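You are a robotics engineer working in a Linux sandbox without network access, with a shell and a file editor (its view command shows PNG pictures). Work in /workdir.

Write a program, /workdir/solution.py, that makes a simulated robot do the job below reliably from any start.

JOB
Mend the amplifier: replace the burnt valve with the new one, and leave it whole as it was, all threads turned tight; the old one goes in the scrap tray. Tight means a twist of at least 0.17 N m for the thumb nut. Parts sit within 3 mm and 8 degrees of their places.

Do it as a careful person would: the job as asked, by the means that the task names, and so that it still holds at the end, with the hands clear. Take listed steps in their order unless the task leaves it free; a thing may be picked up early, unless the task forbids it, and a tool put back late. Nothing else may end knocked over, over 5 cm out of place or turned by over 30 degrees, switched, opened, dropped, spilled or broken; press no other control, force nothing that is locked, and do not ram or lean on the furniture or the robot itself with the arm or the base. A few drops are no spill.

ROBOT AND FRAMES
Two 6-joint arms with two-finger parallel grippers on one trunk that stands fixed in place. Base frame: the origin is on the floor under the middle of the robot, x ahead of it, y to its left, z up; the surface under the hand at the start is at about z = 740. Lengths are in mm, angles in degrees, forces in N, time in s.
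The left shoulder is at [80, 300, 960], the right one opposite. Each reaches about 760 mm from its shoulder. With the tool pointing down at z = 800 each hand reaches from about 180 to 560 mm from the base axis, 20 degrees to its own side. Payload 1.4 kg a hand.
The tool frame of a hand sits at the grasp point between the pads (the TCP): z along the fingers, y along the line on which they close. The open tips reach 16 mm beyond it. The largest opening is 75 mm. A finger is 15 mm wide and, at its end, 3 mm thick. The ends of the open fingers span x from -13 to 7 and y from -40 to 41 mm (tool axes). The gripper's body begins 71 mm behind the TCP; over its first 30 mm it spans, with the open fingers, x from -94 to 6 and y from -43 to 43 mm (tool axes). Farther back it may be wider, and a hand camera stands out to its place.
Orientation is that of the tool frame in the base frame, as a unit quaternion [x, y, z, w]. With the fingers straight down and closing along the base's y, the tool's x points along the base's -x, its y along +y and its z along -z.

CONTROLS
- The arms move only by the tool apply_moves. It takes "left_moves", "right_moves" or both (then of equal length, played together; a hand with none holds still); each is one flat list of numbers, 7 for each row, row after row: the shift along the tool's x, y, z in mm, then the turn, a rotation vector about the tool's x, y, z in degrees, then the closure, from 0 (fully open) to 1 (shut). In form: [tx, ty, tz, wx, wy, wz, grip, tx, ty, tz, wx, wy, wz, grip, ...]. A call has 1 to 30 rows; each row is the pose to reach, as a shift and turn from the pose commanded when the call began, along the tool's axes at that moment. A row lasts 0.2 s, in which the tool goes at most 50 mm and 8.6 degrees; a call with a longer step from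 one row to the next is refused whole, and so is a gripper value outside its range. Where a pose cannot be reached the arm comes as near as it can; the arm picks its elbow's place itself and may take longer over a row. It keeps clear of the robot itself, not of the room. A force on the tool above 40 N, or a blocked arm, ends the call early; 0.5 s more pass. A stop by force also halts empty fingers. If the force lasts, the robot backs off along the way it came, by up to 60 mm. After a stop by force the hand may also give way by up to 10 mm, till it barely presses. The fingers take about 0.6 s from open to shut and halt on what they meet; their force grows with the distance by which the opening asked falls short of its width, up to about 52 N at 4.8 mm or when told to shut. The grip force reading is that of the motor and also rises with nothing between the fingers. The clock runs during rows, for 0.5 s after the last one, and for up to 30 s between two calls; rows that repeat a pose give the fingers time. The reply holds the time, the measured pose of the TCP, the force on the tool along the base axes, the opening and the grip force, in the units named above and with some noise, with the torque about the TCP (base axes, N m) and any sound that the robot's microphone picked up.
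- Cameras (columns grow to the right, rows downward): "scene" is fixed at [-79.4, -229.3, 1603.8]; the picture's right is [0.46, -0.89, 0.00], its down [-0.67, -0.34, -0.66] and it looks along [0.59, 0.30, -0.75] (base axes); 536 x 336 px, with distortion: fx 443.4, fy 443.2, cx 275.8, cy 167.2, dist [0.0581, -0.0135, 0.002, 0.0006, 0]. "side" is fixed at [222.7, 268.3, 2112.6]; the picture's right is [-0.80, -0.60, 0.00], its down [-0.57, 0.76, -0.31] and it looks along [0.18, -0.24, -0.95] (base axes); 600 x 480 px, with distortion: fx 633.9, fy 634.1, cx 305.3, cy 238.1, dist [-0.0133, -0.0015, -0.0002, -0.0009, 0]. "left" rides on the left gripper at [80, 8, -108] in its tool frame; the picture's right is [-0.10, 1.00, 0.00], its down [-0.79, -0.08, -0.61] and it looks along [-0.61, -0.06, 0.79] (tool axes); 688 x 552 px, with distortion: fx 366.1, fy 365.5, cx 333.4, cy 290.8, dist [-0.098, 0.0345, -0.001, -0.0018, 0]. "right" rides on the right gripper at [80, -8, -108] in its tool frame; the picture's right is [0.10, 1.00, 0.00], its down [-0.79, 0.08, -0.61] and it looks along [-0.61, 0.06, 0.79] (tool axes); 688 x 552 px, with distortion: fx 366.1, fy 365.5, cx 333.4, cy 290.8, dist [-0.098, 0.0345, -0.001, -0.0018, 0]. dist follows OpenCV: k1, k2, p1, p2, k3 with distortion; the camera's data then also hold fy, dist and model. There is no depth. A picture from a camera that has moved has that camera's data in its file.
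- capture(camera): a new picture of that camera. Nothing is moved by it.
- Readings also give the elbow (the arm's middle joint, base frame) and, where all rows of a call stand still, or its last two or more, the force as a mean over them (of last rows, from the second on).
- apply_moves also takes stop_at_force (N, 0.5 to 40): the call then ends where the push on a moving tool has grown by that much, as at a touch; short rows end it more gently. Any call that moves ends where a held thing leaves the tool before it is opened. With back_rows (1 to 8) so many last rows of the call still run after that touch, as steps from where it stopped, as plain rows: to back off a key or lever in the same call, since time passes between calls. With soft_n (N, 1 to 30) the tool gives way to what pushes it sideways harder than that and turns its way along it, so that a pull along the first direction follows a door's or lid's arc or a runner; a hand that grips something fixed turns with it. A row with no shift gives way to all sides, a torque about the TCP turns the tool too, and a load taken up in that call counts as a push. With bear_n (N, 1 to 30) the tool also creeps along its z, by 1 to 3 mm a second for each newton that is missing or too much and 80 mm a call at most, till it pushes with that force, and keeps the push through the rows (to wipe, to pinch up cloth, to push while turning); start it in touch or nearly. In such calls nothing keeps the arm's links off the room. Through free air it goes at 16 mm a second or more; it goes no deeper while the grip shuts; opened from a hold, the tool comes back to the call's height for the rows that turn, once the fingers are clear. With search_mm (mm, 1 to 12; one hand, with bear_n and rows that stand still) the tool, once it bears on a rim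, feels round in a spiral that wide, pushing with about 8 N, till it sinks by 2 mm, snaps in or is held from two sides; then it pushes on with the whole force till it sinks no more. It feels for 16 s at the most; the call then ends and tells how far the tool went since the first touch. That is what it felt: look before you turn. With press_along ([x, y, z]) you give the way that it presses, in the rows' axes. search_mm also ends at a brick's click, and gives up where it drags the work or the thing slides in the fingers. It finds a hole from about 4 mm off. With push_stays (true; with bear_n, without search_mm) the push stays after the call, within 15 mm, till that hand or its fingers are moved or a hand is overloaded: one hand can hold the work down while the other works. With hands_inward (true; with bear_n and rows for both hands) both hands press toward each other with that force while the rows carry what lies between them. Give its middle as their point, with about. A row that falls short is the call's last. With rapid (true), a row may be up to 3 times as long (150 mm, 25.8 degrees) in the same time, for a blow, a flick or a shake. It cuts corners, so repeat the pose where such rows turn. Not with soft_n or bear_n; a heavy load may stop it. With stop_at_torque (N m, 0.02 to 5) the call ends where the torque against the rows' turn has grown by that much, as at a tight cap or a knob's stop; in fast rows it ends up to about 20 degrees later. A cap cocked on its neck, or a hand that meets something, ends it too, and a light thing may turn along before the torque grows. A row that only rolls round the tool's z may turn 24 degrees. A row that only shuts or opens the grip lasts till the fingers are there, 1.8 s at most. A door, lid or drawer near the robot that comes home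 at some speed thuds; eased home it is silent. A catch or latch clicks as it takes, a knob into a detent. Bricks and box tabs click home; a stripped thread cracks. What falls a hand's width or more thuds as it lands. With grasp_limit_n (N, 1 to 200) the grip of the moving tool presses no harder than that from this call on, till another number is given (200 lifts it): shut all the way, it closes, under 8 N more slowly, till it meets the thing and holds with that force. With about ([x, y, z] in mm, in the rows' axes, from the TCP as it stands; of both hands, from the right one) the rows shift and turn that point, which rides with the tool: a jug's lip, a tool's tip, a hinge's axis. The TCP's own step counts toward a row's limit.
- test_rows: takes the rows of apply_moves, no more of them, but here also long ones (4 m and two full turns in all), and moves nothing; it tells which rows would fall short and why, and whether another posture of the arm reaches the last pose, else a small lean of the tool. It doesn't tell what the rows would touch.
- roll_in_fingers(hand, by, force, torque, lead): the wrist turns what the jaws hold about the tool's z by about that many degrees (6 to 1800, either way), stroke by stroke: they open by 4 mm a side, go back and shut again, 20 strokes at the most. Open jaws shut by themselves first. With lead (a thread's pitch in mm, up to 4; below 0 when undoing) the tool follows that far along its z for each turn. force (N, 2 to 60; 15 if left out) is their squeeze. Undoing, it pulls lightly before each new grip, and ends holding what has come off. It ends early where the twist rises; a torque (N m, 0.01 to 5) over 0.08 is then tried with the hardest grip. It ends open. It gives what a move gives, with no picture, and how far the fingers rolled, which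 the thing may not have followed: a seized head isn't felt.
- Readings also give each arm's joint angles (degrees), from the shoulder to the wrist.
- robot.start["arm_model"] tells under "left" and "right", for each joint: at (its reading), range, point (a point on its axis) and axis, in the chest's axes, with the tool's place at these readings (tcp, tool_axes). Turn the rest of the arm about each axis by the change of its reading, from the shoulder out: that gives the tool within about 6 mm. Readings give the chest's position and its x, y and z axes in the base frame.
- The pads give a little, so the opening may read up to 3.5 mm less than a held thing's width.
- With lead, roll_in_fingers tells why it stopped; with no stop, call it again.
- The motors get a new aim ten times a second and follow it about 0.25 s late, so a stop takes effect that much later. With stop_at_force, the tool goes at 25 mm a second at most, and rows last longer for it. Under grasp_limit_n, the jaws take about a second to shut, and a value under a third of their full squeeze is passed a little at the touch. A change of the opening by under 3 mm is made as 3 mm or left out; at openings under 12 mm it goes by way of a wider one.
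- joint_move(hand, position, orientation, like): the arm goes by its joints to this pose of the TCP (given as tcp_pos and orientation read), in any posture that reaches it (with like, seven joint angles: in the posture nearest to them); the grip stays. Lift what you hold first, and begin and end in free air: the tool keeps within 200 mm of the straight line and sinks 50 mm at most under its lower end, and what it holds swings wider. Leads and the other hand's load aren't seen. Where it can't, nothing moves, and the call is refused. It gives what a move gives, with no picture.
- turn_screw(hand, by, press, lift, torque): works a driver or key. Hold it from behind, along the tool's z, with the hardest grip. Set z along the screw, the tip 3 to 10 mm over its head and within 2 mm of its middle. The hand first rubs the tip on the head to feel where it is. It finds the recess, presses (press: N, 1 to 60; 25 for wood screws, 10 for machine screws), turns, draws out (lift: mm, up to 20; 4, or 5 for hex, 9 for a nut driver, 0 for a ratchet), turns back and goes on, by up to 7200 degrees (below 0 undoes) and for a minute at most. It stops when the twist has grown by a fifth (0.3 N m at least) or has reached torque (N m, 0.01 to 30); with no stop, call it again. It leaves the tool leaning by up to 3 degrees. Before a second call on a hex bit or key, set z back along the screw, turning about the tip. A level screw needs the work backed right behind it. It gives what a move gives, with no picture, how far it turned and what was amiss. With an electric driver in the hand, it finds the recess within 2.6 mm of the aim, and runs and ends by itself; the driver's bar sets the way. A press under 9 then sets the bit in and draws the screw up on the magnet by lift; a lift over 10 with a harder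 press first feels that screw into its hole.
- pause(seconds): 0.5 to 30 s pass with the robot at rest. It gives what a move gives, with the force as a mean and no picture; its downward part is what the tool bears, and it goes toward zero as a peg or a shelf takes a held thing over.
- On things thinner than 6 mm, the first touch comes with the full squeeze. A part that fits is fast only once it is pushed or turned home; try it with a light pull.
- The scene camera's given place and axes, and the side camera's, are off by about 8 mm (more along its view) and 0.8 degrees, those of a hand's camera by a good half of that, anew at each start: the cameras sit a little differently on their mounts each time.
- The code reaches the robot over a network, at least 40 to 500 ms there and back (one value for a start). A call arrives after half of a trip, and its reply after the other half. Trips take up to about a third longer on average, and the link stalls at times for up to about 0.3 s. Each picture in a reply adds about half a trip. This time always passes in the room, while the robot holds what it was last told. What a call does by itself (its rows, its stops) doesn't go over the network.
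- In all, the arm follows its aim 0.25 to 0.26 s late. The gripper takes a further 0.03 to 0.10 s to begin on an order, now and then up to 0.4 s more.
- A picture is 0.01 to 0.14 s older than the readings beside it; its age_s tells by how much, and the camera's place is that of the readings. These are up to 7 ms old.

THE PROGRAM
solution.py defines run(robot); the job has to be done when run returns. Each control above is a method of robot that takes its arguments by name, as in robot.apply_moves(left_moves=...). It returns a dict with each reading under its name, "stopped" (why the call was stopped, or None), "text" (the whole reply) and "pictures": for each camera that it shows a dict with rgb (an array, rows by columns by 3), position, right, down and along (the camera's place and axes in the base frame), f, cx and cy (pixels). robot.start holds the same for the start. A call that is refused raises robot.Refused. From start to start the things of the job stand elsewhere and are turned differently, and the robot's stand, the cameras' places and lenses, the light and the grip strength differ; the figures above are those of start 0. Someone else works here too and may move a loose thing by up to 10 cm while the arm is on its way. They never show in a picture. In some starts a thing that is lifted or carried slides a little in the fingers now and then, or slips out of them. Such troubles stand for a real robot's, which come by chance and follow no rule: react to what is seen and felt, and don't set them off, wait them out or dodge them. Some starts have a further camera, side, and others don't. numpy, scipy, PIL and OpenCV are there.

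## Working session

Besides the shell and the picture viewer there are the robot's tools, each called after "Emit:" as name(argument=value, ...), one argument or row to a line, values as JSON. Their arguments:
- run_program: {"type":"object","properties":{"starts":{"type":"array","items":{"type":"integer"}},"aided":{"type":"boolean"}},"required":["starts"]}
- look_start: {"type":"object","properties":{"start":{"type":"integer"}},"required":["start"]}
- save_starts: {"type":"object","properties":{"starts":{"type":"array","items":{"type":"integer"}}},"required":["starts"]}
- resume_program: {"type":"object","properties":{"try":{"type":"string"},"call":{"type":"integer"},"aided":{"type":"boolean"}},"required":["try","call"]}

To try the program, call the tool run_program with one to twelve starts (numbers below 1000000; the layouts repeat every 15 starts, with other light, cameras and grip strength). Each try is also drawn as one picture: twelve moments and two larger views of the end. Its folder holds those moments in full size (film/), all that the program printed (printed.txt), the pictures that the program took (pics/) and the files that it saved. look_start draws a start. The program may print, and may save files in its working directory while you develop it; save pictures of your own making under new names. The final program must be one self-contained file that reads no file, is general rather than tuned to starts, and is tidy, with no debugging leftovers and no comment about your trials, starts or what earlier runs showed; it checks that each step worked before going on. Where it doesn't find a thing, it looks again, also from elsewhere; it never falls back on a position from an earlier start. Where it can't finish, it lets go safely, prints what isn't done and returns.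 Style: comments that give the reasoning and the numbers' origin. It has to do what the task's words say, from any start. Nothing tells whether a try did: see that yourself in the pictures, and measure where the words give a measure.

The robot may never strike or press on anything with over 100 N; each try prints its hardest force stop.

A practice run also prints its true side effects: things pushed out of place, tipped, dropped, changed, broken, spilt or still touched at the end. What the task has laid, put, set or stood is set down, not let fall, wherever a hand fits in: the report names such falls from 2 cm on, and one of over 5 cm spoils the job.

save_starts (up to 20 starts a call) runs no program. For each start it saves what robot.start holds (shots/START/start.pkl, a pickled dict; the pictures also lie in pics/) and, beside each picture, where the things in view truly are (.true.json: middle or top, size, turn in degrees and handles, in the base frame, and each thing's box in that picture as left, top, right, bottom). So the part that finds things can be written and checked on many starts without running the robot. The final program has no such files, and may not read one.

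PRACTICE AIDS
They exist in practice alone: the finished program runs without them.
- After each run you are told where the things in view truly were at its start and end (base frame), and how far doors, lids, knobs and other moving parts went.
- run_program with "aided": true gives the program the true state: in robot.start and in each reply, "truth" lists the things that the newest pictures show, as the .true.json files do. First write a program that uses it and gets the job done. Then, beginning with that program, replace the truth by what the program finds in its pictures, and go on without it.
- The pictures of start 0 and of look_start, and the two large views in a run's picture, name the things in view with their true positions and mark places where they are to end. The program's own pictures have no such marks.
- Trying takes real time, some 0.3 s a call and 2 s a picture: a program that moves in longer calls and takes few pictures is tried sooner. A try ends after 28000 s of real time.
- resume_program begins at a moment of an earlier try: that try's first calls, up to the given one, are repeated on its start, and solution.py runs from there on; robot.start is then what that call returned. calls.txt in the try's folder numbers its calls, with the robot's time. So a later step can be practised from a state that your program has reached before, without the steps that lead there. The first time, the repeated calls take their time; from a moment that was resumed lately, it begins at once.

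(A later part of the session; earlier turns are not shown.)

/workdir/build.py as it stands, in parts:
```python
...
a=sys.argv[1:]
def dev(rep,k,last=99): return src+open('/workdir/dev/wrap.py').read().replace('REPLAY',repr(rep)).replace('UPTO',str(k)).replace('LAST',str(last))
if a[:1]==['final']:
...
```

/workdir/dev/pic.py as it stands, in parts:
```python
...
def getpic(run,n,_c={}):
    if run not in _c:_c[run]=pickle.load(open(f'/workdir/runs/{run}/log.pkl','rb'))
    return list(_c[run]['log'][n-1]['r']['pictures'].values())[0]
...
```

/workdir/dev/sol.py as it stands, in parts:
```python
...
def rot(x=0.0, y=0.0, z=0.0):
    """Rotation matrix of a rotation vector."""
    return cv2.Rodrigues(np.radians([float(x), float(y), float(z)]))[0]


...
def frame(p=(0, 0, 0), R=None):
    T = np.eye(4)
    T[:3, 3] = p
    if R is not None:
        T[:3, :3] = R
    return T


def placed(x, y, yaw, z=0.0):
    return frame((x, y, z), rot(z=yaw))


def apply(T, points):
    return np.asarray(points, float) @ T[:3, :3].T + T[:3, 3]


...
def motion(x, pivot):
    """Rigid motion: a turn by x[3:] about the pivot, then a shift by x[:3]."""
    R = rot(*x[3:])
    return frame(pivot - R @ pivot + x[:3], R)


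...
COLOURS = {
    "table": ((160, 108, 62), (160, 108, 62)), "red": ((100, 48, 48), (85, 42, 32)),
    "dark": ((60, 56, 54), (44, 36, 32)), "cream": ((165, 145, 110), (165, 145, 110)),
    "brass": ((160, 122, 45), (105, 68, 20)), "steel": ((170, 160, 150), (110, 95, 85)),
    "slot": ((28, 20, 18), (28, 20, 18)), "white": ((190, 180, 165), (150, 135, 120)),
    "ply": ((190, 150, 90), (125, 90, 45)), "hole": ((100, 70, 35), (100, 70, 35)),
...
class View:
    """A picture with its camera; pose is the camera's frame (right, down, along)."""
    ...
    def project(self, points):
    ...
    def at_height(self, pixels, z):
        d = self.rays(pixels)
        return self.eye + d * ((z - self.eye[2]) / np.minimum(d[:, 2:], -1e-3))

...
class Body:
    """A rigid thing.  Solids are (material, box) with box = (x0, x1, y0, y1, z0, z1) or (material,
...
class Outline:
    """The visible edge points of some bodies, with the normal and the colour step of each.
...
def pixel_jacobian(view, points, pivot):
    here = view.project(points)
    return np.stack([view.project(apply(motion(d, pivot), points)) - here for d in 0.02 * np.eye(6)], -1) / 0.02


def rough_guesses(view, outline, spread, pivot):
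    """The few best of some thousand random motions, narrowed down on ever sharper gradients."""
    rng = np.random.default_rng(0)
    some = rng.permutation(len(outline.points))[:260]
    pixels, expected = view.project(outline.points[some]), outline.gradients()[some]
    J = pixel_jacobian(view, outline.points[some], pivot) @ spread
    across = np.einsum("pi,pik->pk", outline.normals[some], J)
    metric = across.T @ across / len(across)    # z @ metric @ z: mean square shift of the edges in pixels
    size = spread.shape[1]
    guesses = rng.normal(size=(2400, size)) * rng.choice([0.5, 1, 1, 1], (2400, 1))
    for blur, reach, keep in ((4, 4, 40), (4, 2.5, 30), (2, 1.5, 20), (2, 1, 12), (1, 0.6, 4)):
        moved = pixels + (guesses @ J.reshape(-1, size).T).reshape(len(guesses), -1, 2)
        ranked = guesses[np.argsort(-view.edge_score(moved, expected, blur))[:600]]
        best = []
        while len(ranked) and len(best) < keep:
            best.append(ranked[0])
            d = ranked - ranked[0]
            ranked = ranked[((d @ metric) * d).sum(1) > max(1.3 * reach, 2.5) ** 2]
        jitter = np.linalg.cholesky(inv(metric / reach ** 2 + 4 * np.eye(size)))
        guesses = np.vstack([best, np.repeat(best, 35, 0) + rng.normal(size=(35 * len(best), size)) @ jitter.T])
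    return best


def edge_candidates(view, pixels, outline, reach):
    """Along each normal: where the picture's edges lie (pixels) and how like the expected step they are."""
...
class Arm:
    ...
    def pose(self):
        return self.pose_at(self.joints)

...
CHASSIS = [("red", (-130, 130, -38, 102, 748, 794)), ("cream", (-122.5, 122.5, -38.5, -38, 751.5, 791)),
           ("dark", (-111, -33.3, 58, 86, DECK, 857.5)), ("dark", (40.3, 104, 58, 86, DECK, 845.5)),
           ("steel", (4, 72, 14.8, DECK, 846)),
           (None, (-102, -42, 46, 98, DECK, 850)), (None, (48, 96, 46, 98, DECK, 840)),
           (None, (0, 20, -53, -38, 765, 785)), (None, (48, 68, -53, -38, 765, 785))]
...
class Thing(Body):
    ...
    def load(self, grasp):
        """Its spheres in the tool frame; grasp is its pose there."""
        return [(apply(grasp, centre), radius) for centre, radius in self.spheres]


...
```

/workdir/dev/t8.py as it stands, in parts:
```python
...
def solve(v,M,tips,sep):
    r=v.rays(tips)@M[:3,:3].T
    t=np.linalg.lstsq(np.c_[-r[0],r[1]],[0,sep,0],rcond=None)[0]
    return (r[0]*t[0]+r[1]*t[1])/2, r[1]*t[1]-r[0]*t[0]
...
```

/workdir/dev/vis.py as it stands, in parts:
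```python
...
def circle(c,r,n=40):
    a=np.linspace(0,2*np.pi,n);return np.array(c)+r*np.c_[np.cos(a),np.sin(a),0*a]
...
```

```bash
cd /workdir && for r in 014_start0 015_start3; do grep -v -e ' cal ' -e '    x ' -e settle -e stroke runs/$r/log.txt | cut -c1-200; ls runs/$r; done; cat dev/pic.py
```

```text
[186 0s] STEP 7 cage call 186 real 0.04
[186 0s] cage [180.    22.74  -3.57] 0.84 1.0 2.5
[186 0s] spot [   0. -230.  -56.] 45.0
[190 507s]   match (0.59, 177, array([ 0.37, -0.04,  0.16,  0.09, -0.07, -0.05]))
[194 514s] grip 9.4
[195 515s] lift [ 0.43  0.07  5.9  -0.09  0.18 -0.03] 9.4 [0.4, 0.4, -7.6]
[196 515s]   match (0.57, 101, array([ 0.01, -0.16,  0.17,  0.01, -0.04,  0.1 ]))
[196 515s]   match (0.17, 32, array([-0.18, -0.34,  0.25,  0.04, -0.13,  0.08]))
[196 515s] [([425.0, -171.0, 865.0], -135.0, 0)]
[197 518s] lift [-0.62 -0.31 24.02 -0.19  0.45 -0.03] 9.4 [0.1, -0.3, -7.0]
[198 518s]   match (0.54, 97, array([ 0.04, -0.15,  0.15,  0.03,  0.01,  0.12]))
[198 518s]   match (0.23, 42, array([-0.28, -0.34,  0.24, -0.04, -0.16,  0.1 ]))
[198 518s] [([423.0, -171.0, 884.0], -135.0, 1)]
[199 521s] lift [-0.4  -0.23 63.05 -0.26  0.65 -0.03] 9.4 [0.2, 0.1, -6.1]
[200 521s]   match (0.48, 89, array([ 0.04, -0.1 ,  0.13,  0.04, -0.1 ,  0.09]))
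[200 521s]   match (0.27, 51, array([-0.28, -0.31,  0.2 , -0.03, -0.25,  0.07]))
[200 521s] [([423.0, -171.0, 923.0], -135.0, 1)]
[201 525s] lift [ -0.47  -0.25 123.55  -0.17   0.42  -0.03] 9.4 [-5.6, -2.5, -7.9]
[202 525s]   match (0.48, 97, array([ 0.02, -0.09,  0.14,  0.07, -0.09,  0.11]))
[202 525s]   match (0.37, 73, array([-0.23, -0.38,  0.18,  0.04, -0.04,  0.12]))
[202 525s] [([423.0, -171.0, 984.0], -135.0, 0)]
[205 532s]   match (0.57, 130, array([ 0.02, -0.08,  0.14,  0.07, -0.11,  0.11]))
[205 532s]   match (0.48, 107, array([ 0.16, -0.35,  0.12,  0.03,  0.09,  0.1 ]))
[207 537s] set down [-1.12 -0.62  1.36 -0.43  0.24  0.23]
[211 541s]   match (0.44, 161, array([ 0.51, -0.2 ,  0.42,  1.07, -0.29,  0.09]))
[211 541s]   match (0.3, 109, array([ 0.56, -0.28,  0.37,  1.  , -0.2 ,  0.09]))
[211 541s] [([262.0, -10.0, 804.0], -90.0, 0)]
[211 541s] STEP 8 explore call 211 real 16.78
[214 545s] picture [ 30.33 109.8  979.81]
[216 547s] picture [  -1.49    5.01 1011.69]
[218 550s] picture [131.42  96.84 922.62]
[220 552s] picture [112.63  -7.09 978.55]
[222 555s] picture [ 137.36 -101.25  910.09]
[224 559s] picture [ -30.68 -158.49  927.05]
[227 566s] picture [-162.96  -29.08  952.57]
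[229 569s] picture [-70.93  17.77 908.4 ]
[231 572s] picture [-15.2  -74.48 853.37]
[234 577s] picture [-138.98 -194.48  848.32]
[237 584s] picture [ 21.56  25.1  884.08]
[239 587s] picture [-65.73 -62.57 935.89]
[241 590s] picture [ 75.21 -88.53 865.33]
[243 593s] picture [ -13.11 -143.08  910.75]
[245 596s] picture [ -81.53 -202.84  871.09]
[248 603s] picture [-205.4    67.21  982.87]
[251 608s] picture [-101.5   -49.66  860.67]
[253 612s] picture [-261.84 -149.72  872.76]
[253 612s] STEP 9 end call 253 real 41.19
[253 612s] real time 41.19
calls.txt
dbg
film
film.png
log.pkl
log.txt
pics
pose_214.pkl
pose_216.pkl
pose_218.pkl
pose_220.pkl
pose_222.pkl
pose_224.pkl
pose_227.pkl
pose_229.pkl
pose_231.pkl
pose_234.pkl
pose_237.pkl
pose_239.pkl
pose_241.pkl
pose_243.pkl
pose_245.pkl
pose_248.pkl
pose_251.pkl
pose_253.pkl
printed.txt
solution.py
state_7.pkl
state_8.pkl
state_9.pkl
[195 0s] STEP 7 cage call 195 real 0.05
[195 0s] cage [ 0.   21.67 12.76] 0.81 1.0 2.5
[195 0s] spot [  25. -210.  -56.] 0.0
[199 551s]   match (0.57, 193, array([ 0.65,  0.11,  0.55, -0.13,  0.02,  0.04]))
[202 557s] grip 9.4
[203 558s] lift [-0.48  0.2   7.87  0.16  0.38  0.  ] 9.4 [1.0, -0.3, -6.2]
[204 558s]   match (0.57, 152, array([ 0.15, -0.67, -0.25, -0.01,  0.24, -0.15]))
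[204 558s]   match (0.24, 63, array([ 0.04, -0.31, -0.1 , -0.11,  0.03, -0.15]))
[204 558s] [([470.0, 131.0, 868.0], -90.0, 1)]
[205 561s] lift [-1.    0.42 24.22  0.29  0.68  0.  ] 9.4 [-0.2, -0.7, -6.3]
[206 561s]   match (0.56, 157, array([ 0.18, -0.67, -0.23, -0.01,  0.27, -0.12]))
[206 561s]   match (0.28, 77, array([-0.  , -0.32, -0.13, -0.14, -0.02, -0.11]))
[206 561s] [([469.0, 131.0, 884.0], -90.0, 1)]
[207 565s] lift [-1.14  0.48 68.44  0.23  0.55  0.  ] 9.4 [-4.0, 1.1, -7.0]
[208 565s]   match (0.58, 162, array([ 0.17, -0.69, -0.25, -0.07,  0.26, -0.07]))
[208 565s]   match (0.34, 95, array([ 0.04, -0.33, -0.18, -0.16,  0.04, -0.08]))
[208 565s] [([469.0, 131.0, 928.0], -90.0, 1)]
[209 569s] lift [ -0.82   0.34 122.06   0.24   0.58  -0.  ] 9.4 [-6.8, 3.4, -8.3]
[210 569s]   match (0.55, 156, array([ 0.17, -0.7 , -0.26, -0.08,  0.28, -0.06]))
[210 569s]   match (0.34, 96, array([ 0.  , -0.33, -0.19, -0.19,  0.02, -0.06]))
[210 569s] [([470.0, 130.0, 983.0], -90.0, 1)]
[213 577s]   match (0.61, 173, array([ 0.16, -0.68, -0.25,  0.18, -0.54,  0.2 ]))
[213 577s]   match (0.43, 120, array([ 0.12, -0.33, -0.17,  0.08, -0.6 ,  0.2 ]))
[215 582s] set down [-1.48  0.75  1.03  0.33  0.44 -0.01]
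[219 586s]   match (0.63, 236, array([ 0.86, -0.61, -0.08, -0.67, -0.03,  0.22]))
[219 586s]   match (0.35, 136, array([ 0.67, -0.36, -0.05, -0.72, -0.32,  0.21]))
[219 586s] [([260.0, 106.0, 804.0], -90.0, 0)]
[219 586s] STEP 8 explore call 219 real 16.45
[222 594s] picture [ 89.55 -32.3  989.18]
[224 597s] picture [  96.99 -136.59  915.83]
[227 603s] picture [ -41.45 -159.26  919.41]
[229 606s] picture [-149.56  -79.06  912.43]
[231 610s] picture [ -21.5   -17.74 1013.1 ]
[233 613s] picture [-120.17   57.02  964.28]
[236 622s] picture [ -30.79 -118.28  849.95]
[239 627s] picture [-176.75  -31.44  949.58]
[242 633s] picture [-191.54 -198.67  847.52]
[244 637s] picture [-334.58  -63.71  858.33]
[246 644s] picture [ -57.92 -128.07  846.23]
[249 649s] picture [-215.13 -113.04  934.89]
[252 654s] picture [-171.99 -251.23  848.02]
[255 660s] picture [-339.16 -192.25  841.71]
[257 663s] picture [-328.79  -45.77  881.5 ]
[259 670s] picture [-174.49  111.94  991.51]
[262 676s] picture [-111.44  -61.64  859.04]
[264 680s] picture [-344.21  -55.91  864.48]
[264 680s] STEP 9 end call 264 real 44.03
[264 680s] real time 44.03
calls.txt
dbg
film
film.png
log.pkl
log.txt
pics
pose_222.pkl
pose_224.pkl
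pose_227.pkl
pose_229.pkl
pose_231.pkl
pose_233.pkl
pose_236.pkl
pose_239.pkl
pose_242.pkl
pose_244.pkl
pose_246.pkl
pose_249.pkl
pose_252.pkl
pose_255.pkl
pose_257.pkl
pose_259.pkl
pose_262.pkl
pose_264.pkl
printed.txt
solution.py
state_7.pkl
state_8.pkl
state_9.pkl
"""pic.py RUN call[:x0,y0,x1,y1] ... -> v/a.png (raw pictures from log.pkl, crops scaled to 620 wide)"""
import sys,pickle,cv2,numpy as np
def getpic(run,n,_c={}):
    if run not in _c:_c[run]=pickle.load(open(f'/workdir/runs/{run}/log.pkl','rb'))
    return list(_c[run]['log'][n-1]['r']['pictures'].values())[0]
if __name__=='__main__':
    ims=[];run=None
    for a in sys.argv[1:]:
        if '_start' in a: run=a;continue
        n,*c=a.split(':');im=getpic(run,int(n))['rgb'][...,::-1]
        if c: x0,y0,x1,y1=map(int,c[0].split(','));im=im[y0:y1,x0:x1]
        im=cv2.resize(im,None,fx=620/im.shape[1],fy=620/im.shape[1],interpolation=cv2.INTER_CUBIC)
        im=cv2.LUT(im,(255*(np.arange(256)/255)**.7).astype(np.uint8));cv2.putText(im,a,(3,14),0,.5,(0,255,255));ims.append(im)
    h=max(i.shape[0] for i in ims);ims=[np.pad(i,((0,h-i.shape[0]),(0,0),(0,0))) for i in ims];c=min(3,len(ims))
    while len(ims)%c: ims.append(0*ims[0])
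    cv2.imwrite('/workdir/v/a.png',np.vstack([np.hstack(ims[i:i+c]) for i in range(0,len(ims),c)]))
```

```bash
cd /workdir && python3 dev/pic.py 014_start0 214 216 218 220 222 224
```

```text
(no output)
```

View /workdir/v/a.png

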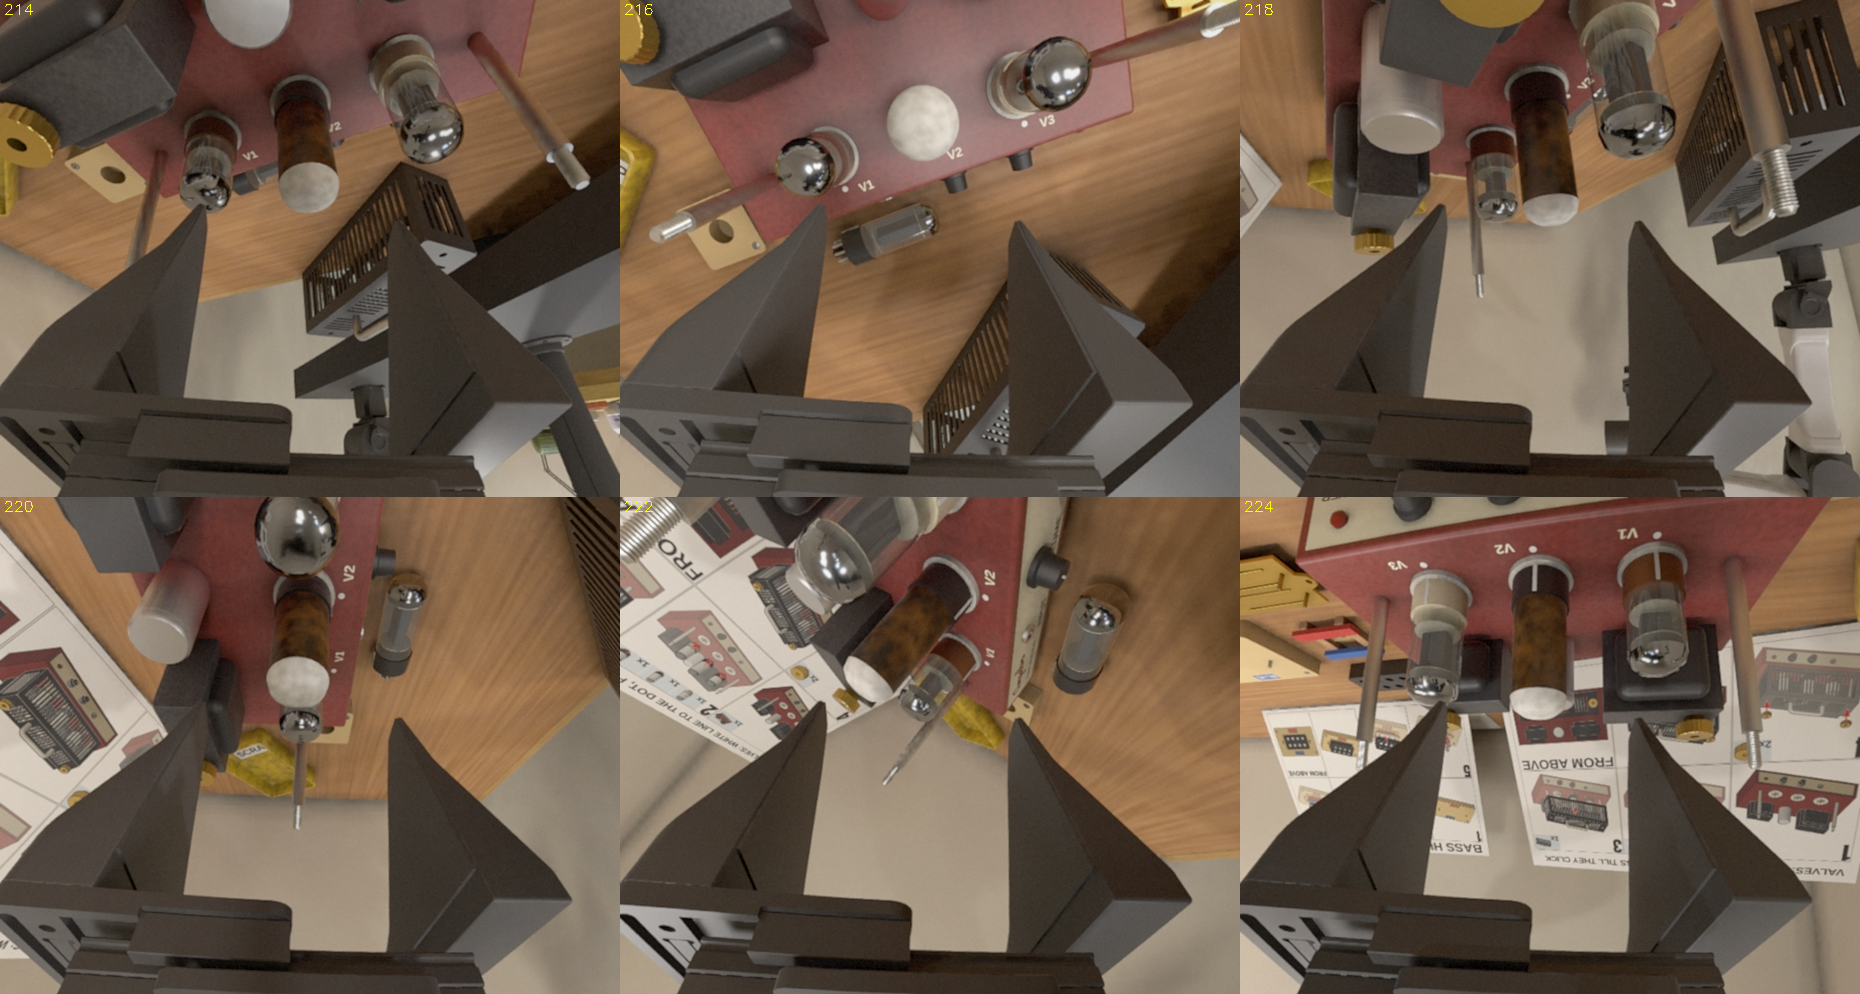

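```bash
cd /workdir && python3 dev/pic.py 014_start0 227:150,0,550,280 229:150,0,550,280 231:150,0,550,280 237:200,20,500,230 239:200,20,500,230 241:200,20,500,230 243:200,20,500,230 245:200,20,500,230 251:150,0,550,280
```

```text
(no output)
```

View /workdir/v/a.png

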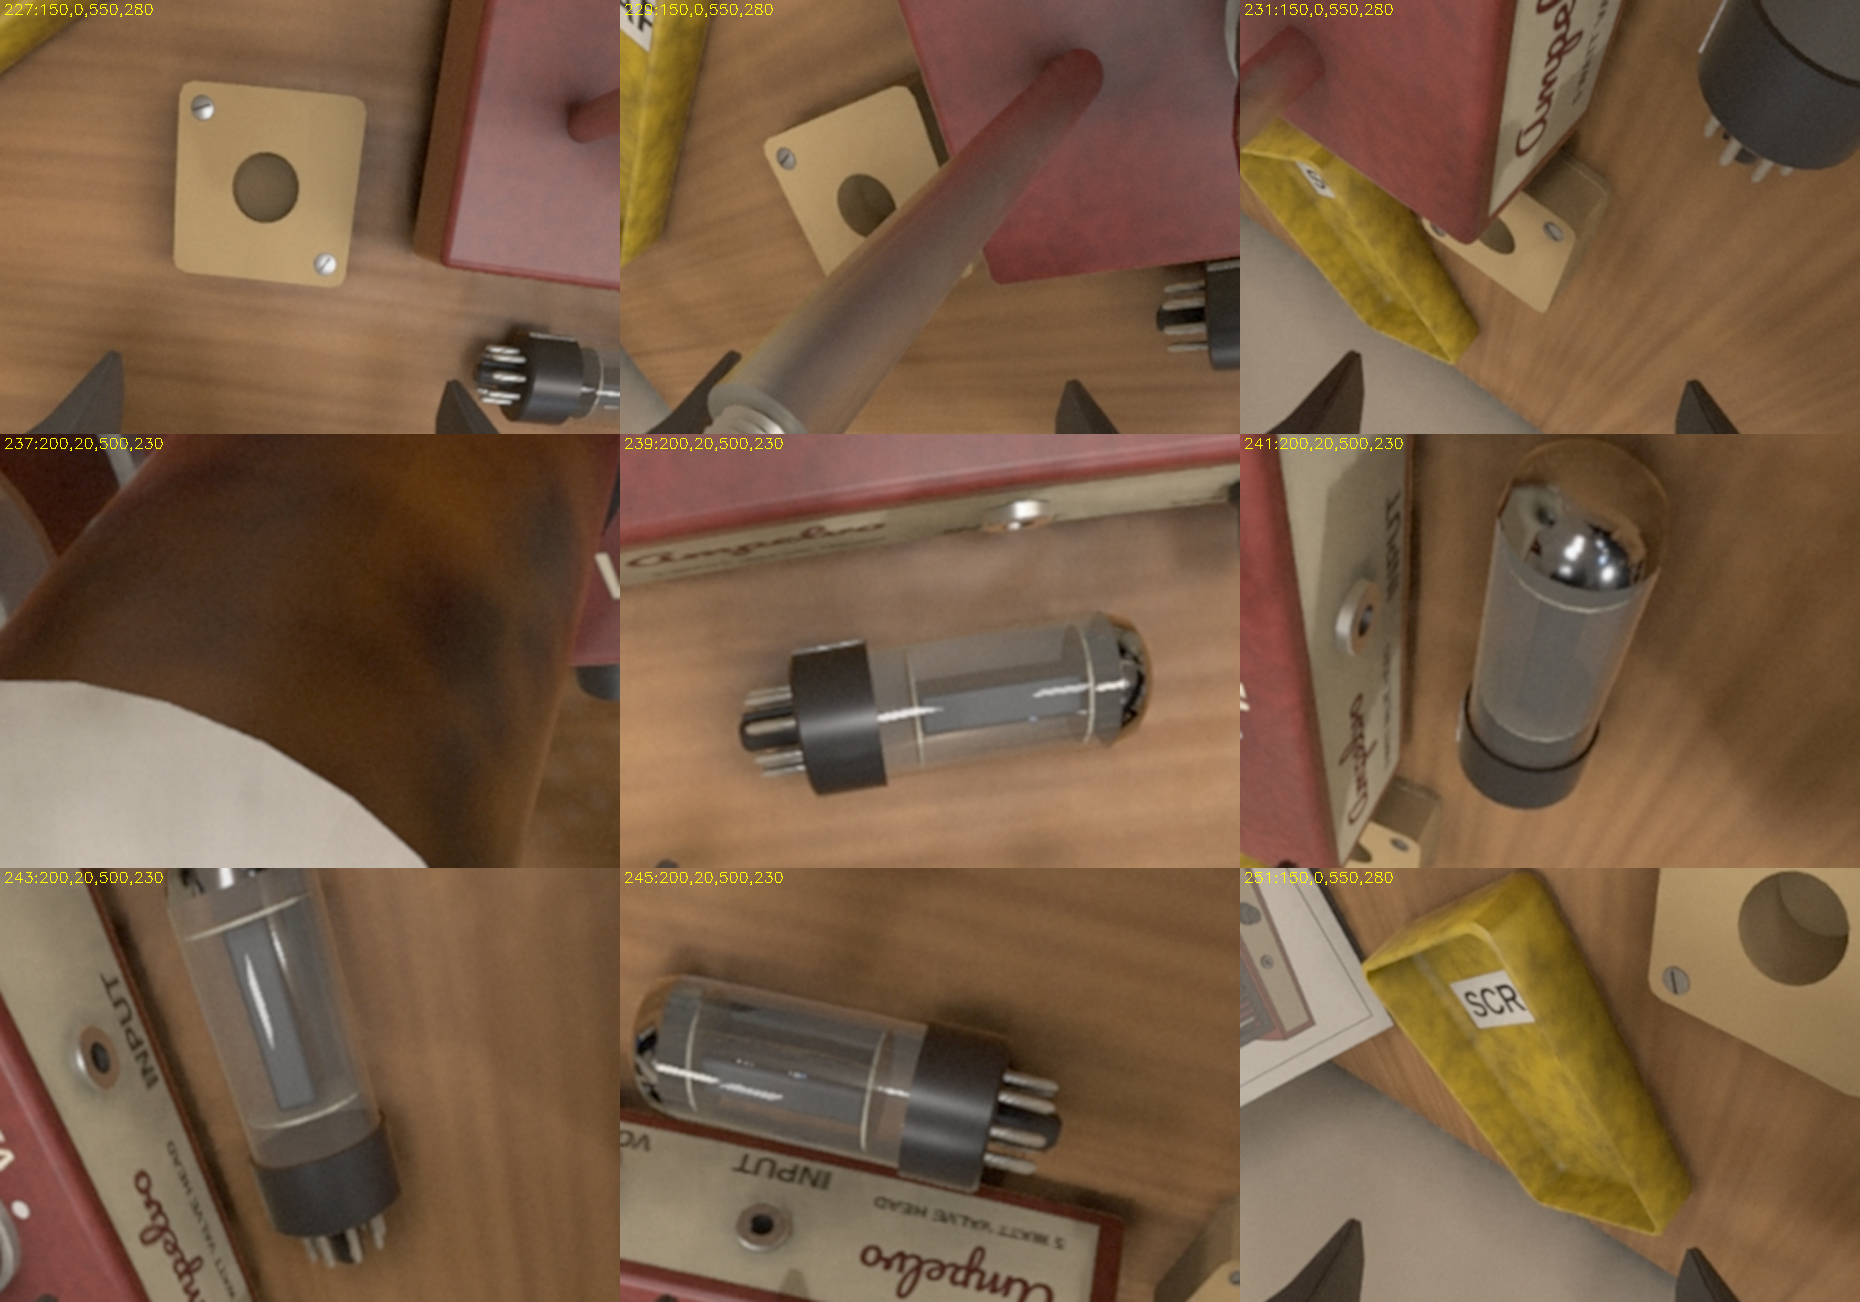

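```bash
cd /workdir && python3 dev/pic.py 015_start3 227:150,0,550,280 229:150,0,550,280 236:150,0,550,280 239:150,0,550,280 242:150,0,550,280 249:200,20,500,230 252:200,20,500,230 255:200,20,500,230 259:150,0,550,280
```

```text
(no output)
```

View /workdir/v/a.png

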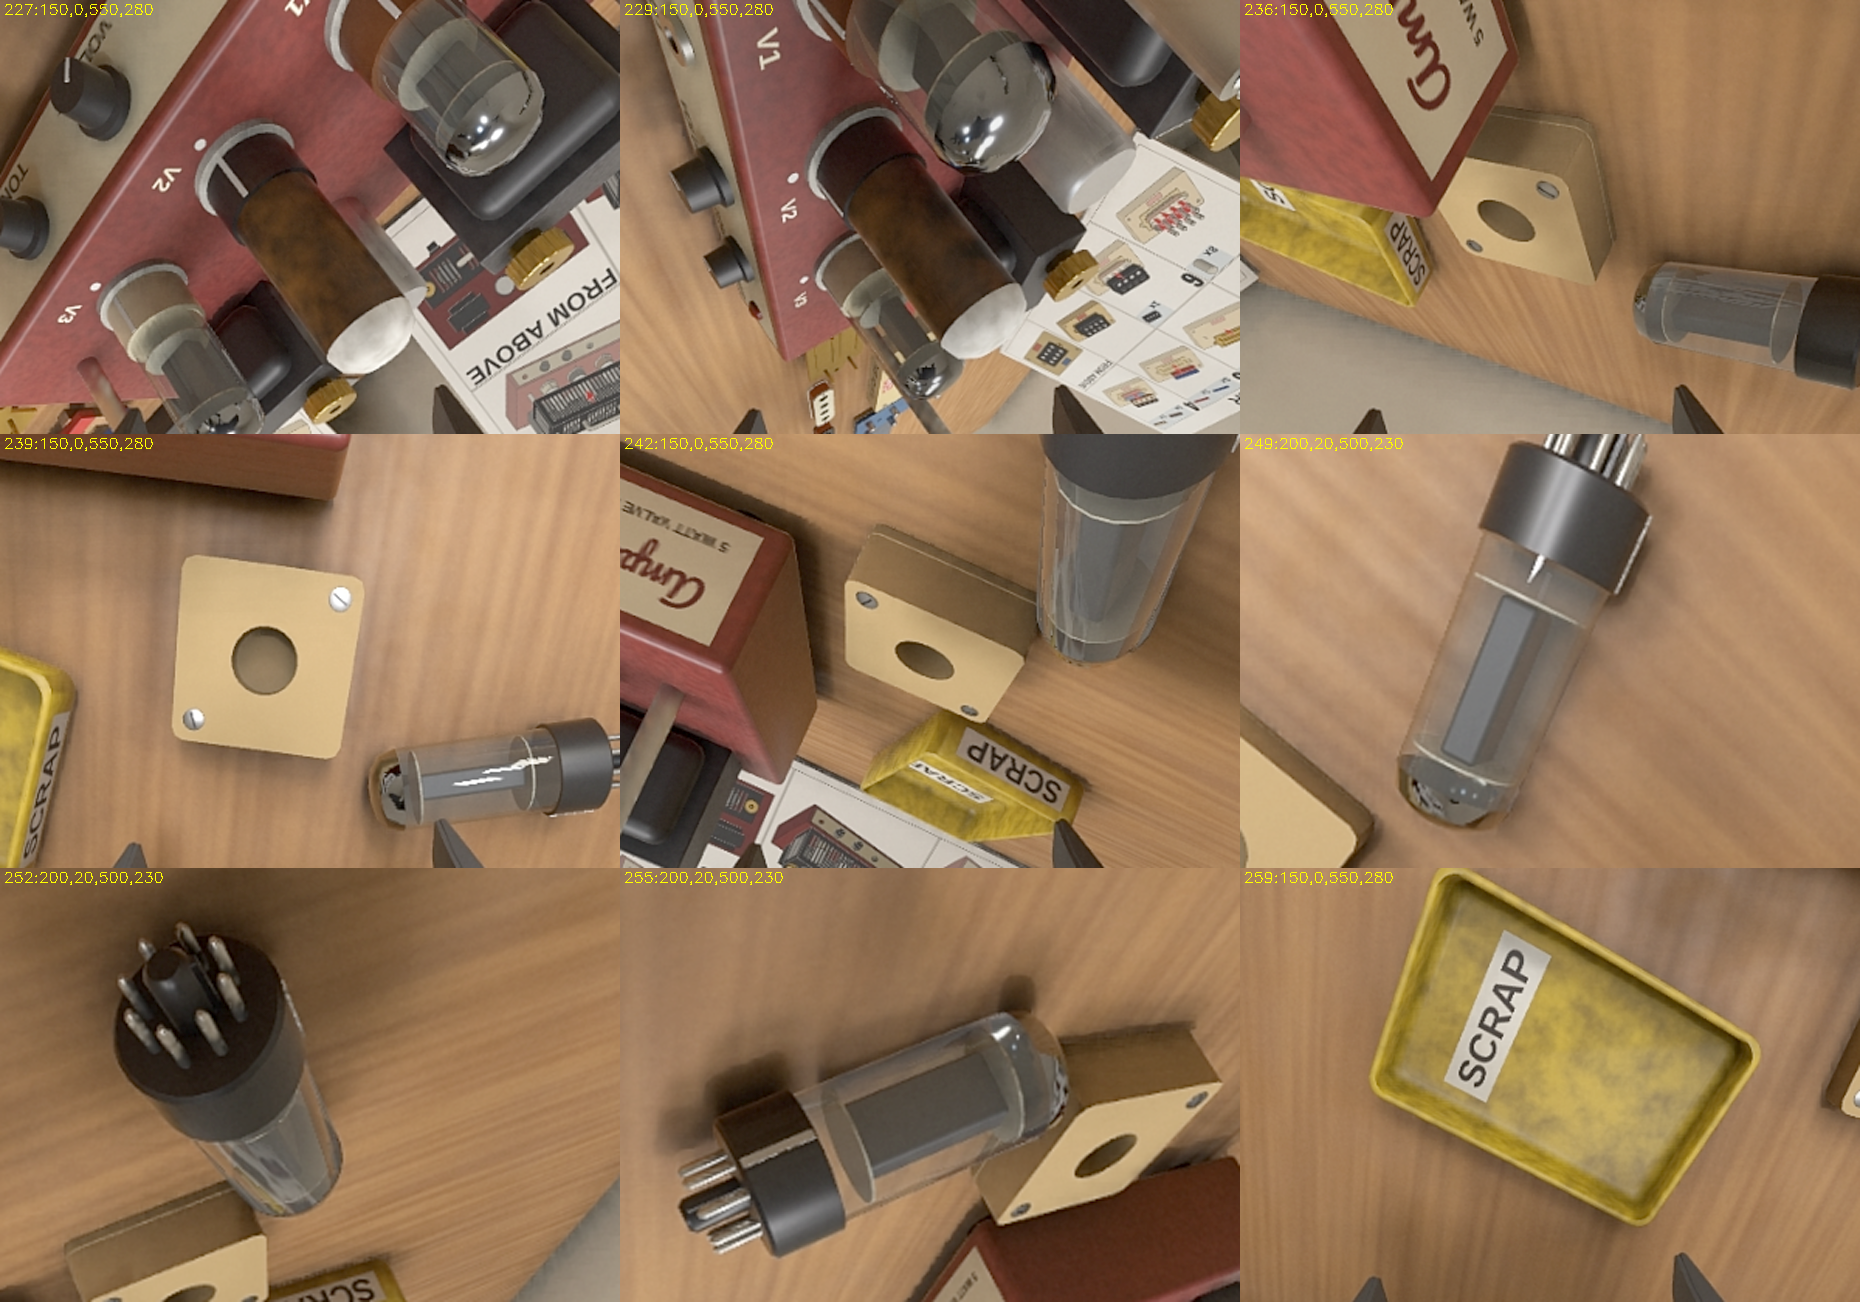

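```bash
cd /workdir && cat > dev/meas.py <<'E'
"""generic model-parameter fit over views with known camera poses"""
import sys,pickle,cv2,numpy as np
sys.path.insert(0,'/workdir/dev')
import sol; from sol import *
from pic import getpic
from scipy.spatial import cKDTree
def getview(run,n):
    v=View(getpic(run,n)); v.pose=pickle.load(open(f'/workdir/runs/{run}/pose_{n}.pkl','rb'))
    cv2.fillPoly(v.hidden,[np.int32([(0,440),(215,215),(245,215),(225,430),(420,430),(425,235),(455,235),(688,440),(688,552),(0,552)])],1)
    return v
def amp_of(run,k=8):
    return pickle.load(open(f'/workdir/runs/{run}/state_{k}.pkl','rb'))['job']['amp']
def draw(v,bodies,others=(),box=None,scale=3,fitted=None):
    im=cv2.LUT(v.rgb[...,::-1].copy(),(255*(np.arange(256)/255)**.7).astype(np.uint8))
    o=Outline(v,bodies,others);px=v.project(o.points)
    if box is None:
        c=(px.min(0)+px.max(0))/2;h=(px.max(0)-px.min(0)).max()/2+12;box=(c[0]-h,c[1]-h,2*h)
    s=460/box[2]
    im=cv2.warpAffine(im,np.array([[s,0,-box[0]*s],[0,s,-box[1]*s]]),(460,460),flags=cv2.INTER_CUBIC)
    for p in (px-box[:2])*s: cv2.circle(im,tuple(np.int32(p*16)),14,(0,255,0),-1,cv2.LINE_AA,4)
    return im
def sheet(ims,c=4,name='a'):
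    while len(ims)%c: ims.append(0*ims[0])
    cv2.imwrite(f'/workdir/v/{name}.png',np.vstack([np.hstack(ims[i:i+c]) for i in range(0,len(ims),c)]))
def refine(views,build,P,sig,pivots,reaches=(8,6,4,3,2,2),cam=(.8,.15)):
    """build(P,i)->(bodies,others)"""
    keys=list(sig);P=dict(P);P0=dict(P);base=[v.pose.copy() for v in views];C=np.zeros((len(views),6));cs=np.repeat(cam,3)
    for reach in reaches:
        rows=[];rhs=[];W=[]
        for i,v in enumerate(views):
            v.pose=inv(motion(C[i],pivots[i]))@base[i]
            b,ot=build(P,i);o=Outline(v,b,ot);px=v.project(o.points)
            place,like,seen=edge_candidates(v,px,o,reach)
            w=like/(1+(place/(.4*reach))**2)**2;k=w.argmax(1);r=np.arange(len(k));w=w[r,k];t=place[r,k]
            J=np.zeros((len(px),len(keys)+6*len(views)))
            J[:,len(keys)+6*i:len(keys)+6*i+6]=np.einsum('pi,pik->pk',o.normals,pixel_jacobian(v,o.points,pivots[i]))
            for j,key in enumerate(keys):
                Q=dict(P);Q[key]+=.1;b2,ot2=build(Q,i);o2=Outline(v,b2,ot2);p2=v.project(o2.points)
                d,n=cKDTree(np.c_[o2.points,3*o2.normals,50*o2.solid,50*o2.body]).query(np.c_[o.points,3*o.normals,50*o.solid,50*o.body])
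                J[:,j]=np.where(d<.9,((p2[n]-px)*(o.normals+o2.normals[n])/2).sum(1)/.1,0)
            rows.append(J);rhs.append(t);W.append(w)
        J,t,w=np.vstack(rows),np.concatenate(rhs),np.concatenate(W)/2
        s=np.r_[[sig[k] for k in keys],np.tile(cs,len(views))];x=np.r_[[P[k]-P0[k] for k in keys],C.ravel()]
        H=(J.T*w)@J+np.diag(s**-2.);dx=np.linalg.solve(H,(J.T*w)@t-x/s**2)
        for j,k in enumerate(keys):P[k]+=dx[j]
        C+=dx[len(keys):].reshape(-1,6)
    for i,v in enumerate(views):v.pose=inv(motion(C[i],pivots[i]))@base[i]
    sd=np.sqrt(np.diag(inv(H)))
    print(', '.join('%s %.2f±%.2f'%(k,P[k],sd[j]) for j,k in enumerate(keys)));print('cam',C.round(1).tolist(), 'mean w',2*w.mean())
    return P
E
cat > dev/m1.py <<'E'
from meas import *
R0,R3='014_start0','015_start3'
L=[(R0,227),(R0,234),(R0,248),(R0,251),(R3,236),(R3,239),(R3,242),(R3,255)]
views=[getview(*x) for x in L];amps=[amp_of(r) for r,_ in L]
for i,px in ((0,(150+265/1.55,187/1.55)),(5,(150+264/1.55,(660-434)/1.55))):
    print(apply(inv(amps[i]),views[i].at_height(np.array([px]),760)))
sol.COLOURS['ply']=((190,150,90),(125,90,45))
def build(P,i):
    s='0' if i<4 else '3';h=P['h'];z=P['z']
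    return [Body([('ply',(-h,h,-h,h,740,z)),('bore',(0,0,P['r'],z,z+.1))],amps[i]@placed(P['x'+s],P['y'+s],P['a'+s]),1.5)],[Body(CHASSIS,amps[i])]
P=dict(h=28,z=760,r=10.5,x0=-175,y0=-12,a0=0,x3=-175,y3=-48,a3=0)
for i,s,px in ((0,'0',(150+265/1.55,187/1.55)),(5,'3',(150+264/1.55,(660-434)/1.55))):
    P['x'+s],P['y'+s],_=apply(inv(amps[i]),views[i].at_height(np.array([px]),760))[0]
P=refine(views,build,P,{k:4 for k in P},[apply(a,(-175,-30,760)) for a in amps])
sheet([draw(v,*build(P,i)) for i,v in enumerate(views)])
E
cd dev && python3 m1.py
```

```text
[[-181.54  -22.59  760.  ]]
[[-179.9   -23.94  760.  ]]
h 28.14±0.06, z 759.84±0.13, r 10.44±0.04, x0 -181.27±0.34, y0 -22.92±0.34, a0 -0.13±0.19, x3 -180.47±0.43, y3 -22.77±0.46, a3 -0.06±0.20
cam [[0.2, 0.0, 1.2, 0.0, -0.0, 0.0], [-0.2, -0.7, 1.5, 0.1, -0.0, -0.0], [0.2, -0.0, -0.1, 0.0, 0.0, 0.0], [-0.5, 0.5, 1.9, 0.1, -0.1, -0.0], [0.4, -0.8, -0.7, 0.1, 0.1, -0.0], [-1.1, -0.3, -1.2, -0.0, 0.0, -0.0], [0.8, 0.7, -1.1, 0.0, 0.1, 0.0], [-0.1, 0.4, -2.0, 0.0, 0.1, 0.0]] mean w 0.5718022956182993
```

View /workdir/v/a.png

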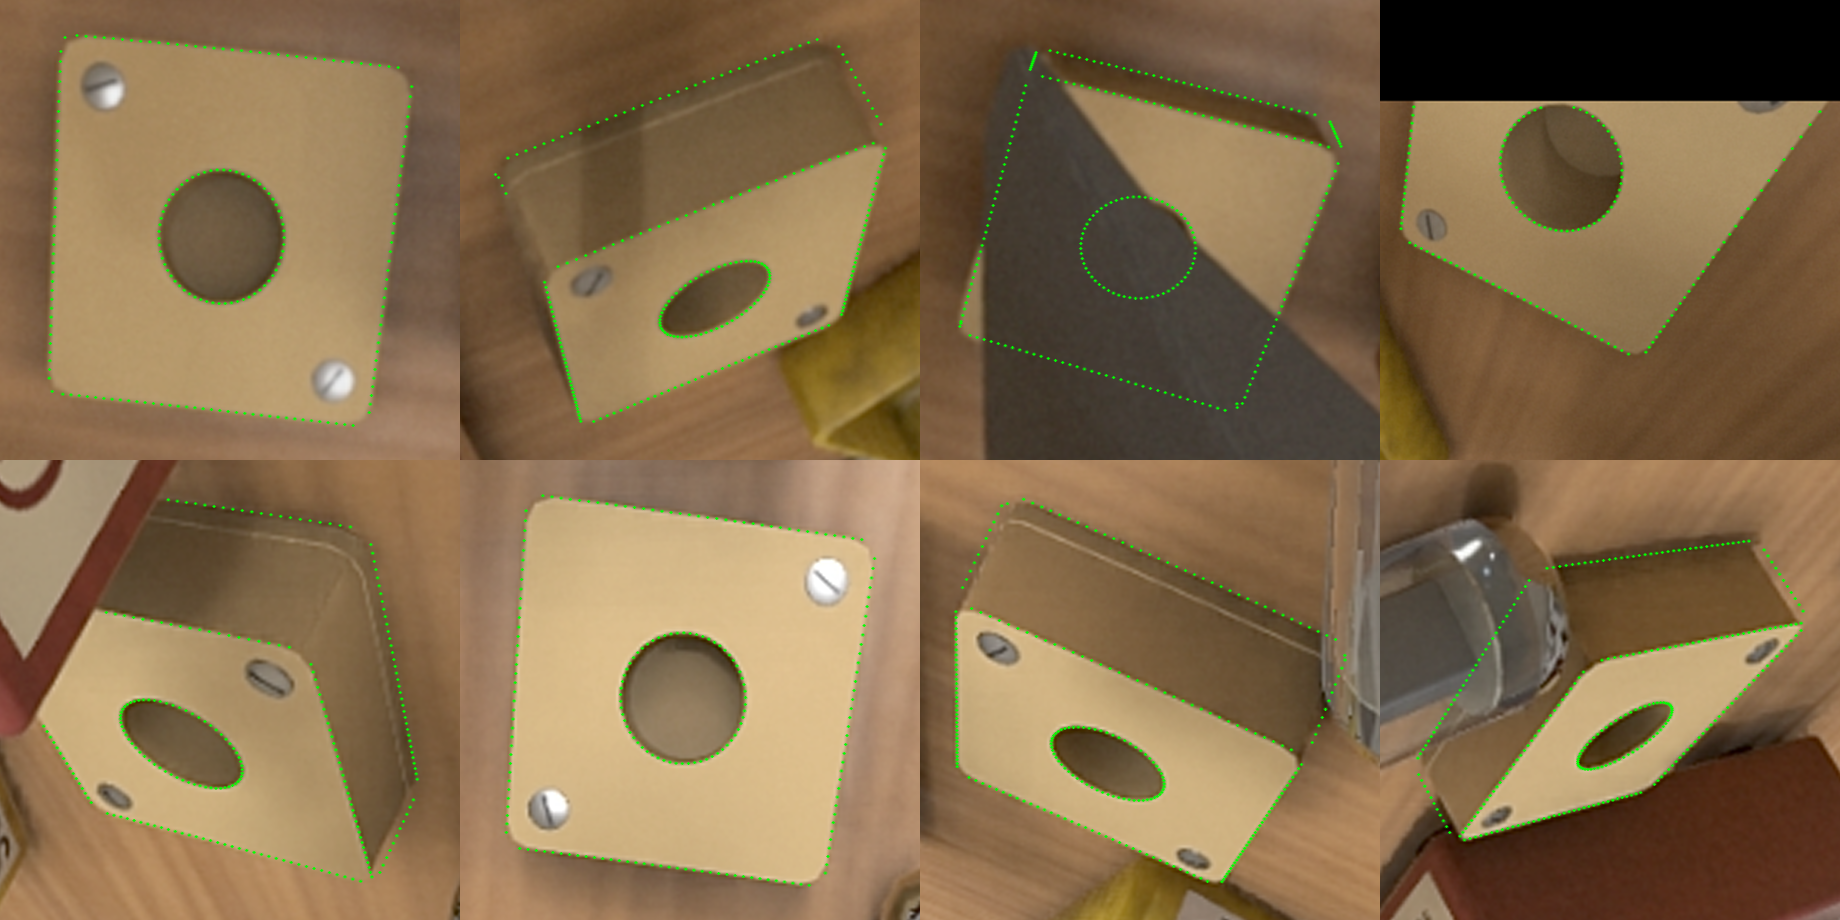

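```bash
cd /workdir/dev && cat > m2.py <<'E'
from meas import *
R0,R3='014_start0','015_start3'
L=[(R0,239),(R0,241),(R0,243),(R0,245),(R3,249),(R3,252),(R3,255),(R3,239)]
views=[getview(*x) for x in L];amps=[amp_of(r) for r,_ in L]
def lying(x,y,a,z,t): return frame((x,y,z),rot(z=a)@rot(y=90+t))@frame((0,0,-32))
def build(P,i):
    s='0' if i<4 else '3'
    return [Body([('black',(0,0,P['rb'],0,P['hb'])),('glass',(0,0,P['rg'],P['hb'],P['hg'])),('black',(0,0,P['rs'],-P['hs'],0)),(None,(0,0,10,P['hg'],78))],lying(P['x'+s],P['y'+s],P['a'+s],P['z'],P['t']),1.2)],[Body(CHASSIS,amps[i])]
P=dict(rb=16,hb=18,rg=14.5,hg=66,rs=4,hs=14,z=755.5,t=0,x0=414,y0=-79,a0=144-270,x3=363,y3=336,a3=-65+90)
import os
if not os.environ.get('NOFIT'):P=refine(views,build,P,{k:3 for k in P},[np.array([414,-79,755.]) if i<4 else np.array([363,336,755.]) for i in range(8)],(12,10,8,6,4,3,2,2))
sheet([draw(v,*build(P,i)) for i,v in enumerate(views)])
E
python3 m2.py
```

```text
rb 14.89±0.20, hb 16.76±0.33, rg 12.39±0.32, hg 64.81±0.57, rs 4.36±0.25, hs 13.15±0.47, z 755.45±0.59, t 1.16±0.64, x0 410.78±0.67, y0 -79.48±0.51, a0 -125.09±0.83, x3 362.62±0.55, y3 334.84±0.52, a3 24.01±0.68
cam [[0.9, 0.3, 0.1, -0.0, 0.0, -0.0], [-1.1, 0.9, -0.3, -0.0, 0.0, 0.0], [-0.4, -1.4, -0.4, 0.0, -0.0, 0.0], [0.4, 0.2, 0.1, 0.0, -0.0, -0.0], [-0.2, 0.3, -0.1, 0.0, -0.0, 0.0], [0.0, 0.5, 0.3, -0.0, 0.0, -0.0], [0.4, 0.0, 0.4, -0.0, 0.0, 0.0], [-0.2, -0.9, -0.0, 0.0, 0.0, 0.0]] mean w 0.08458723042472534
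```

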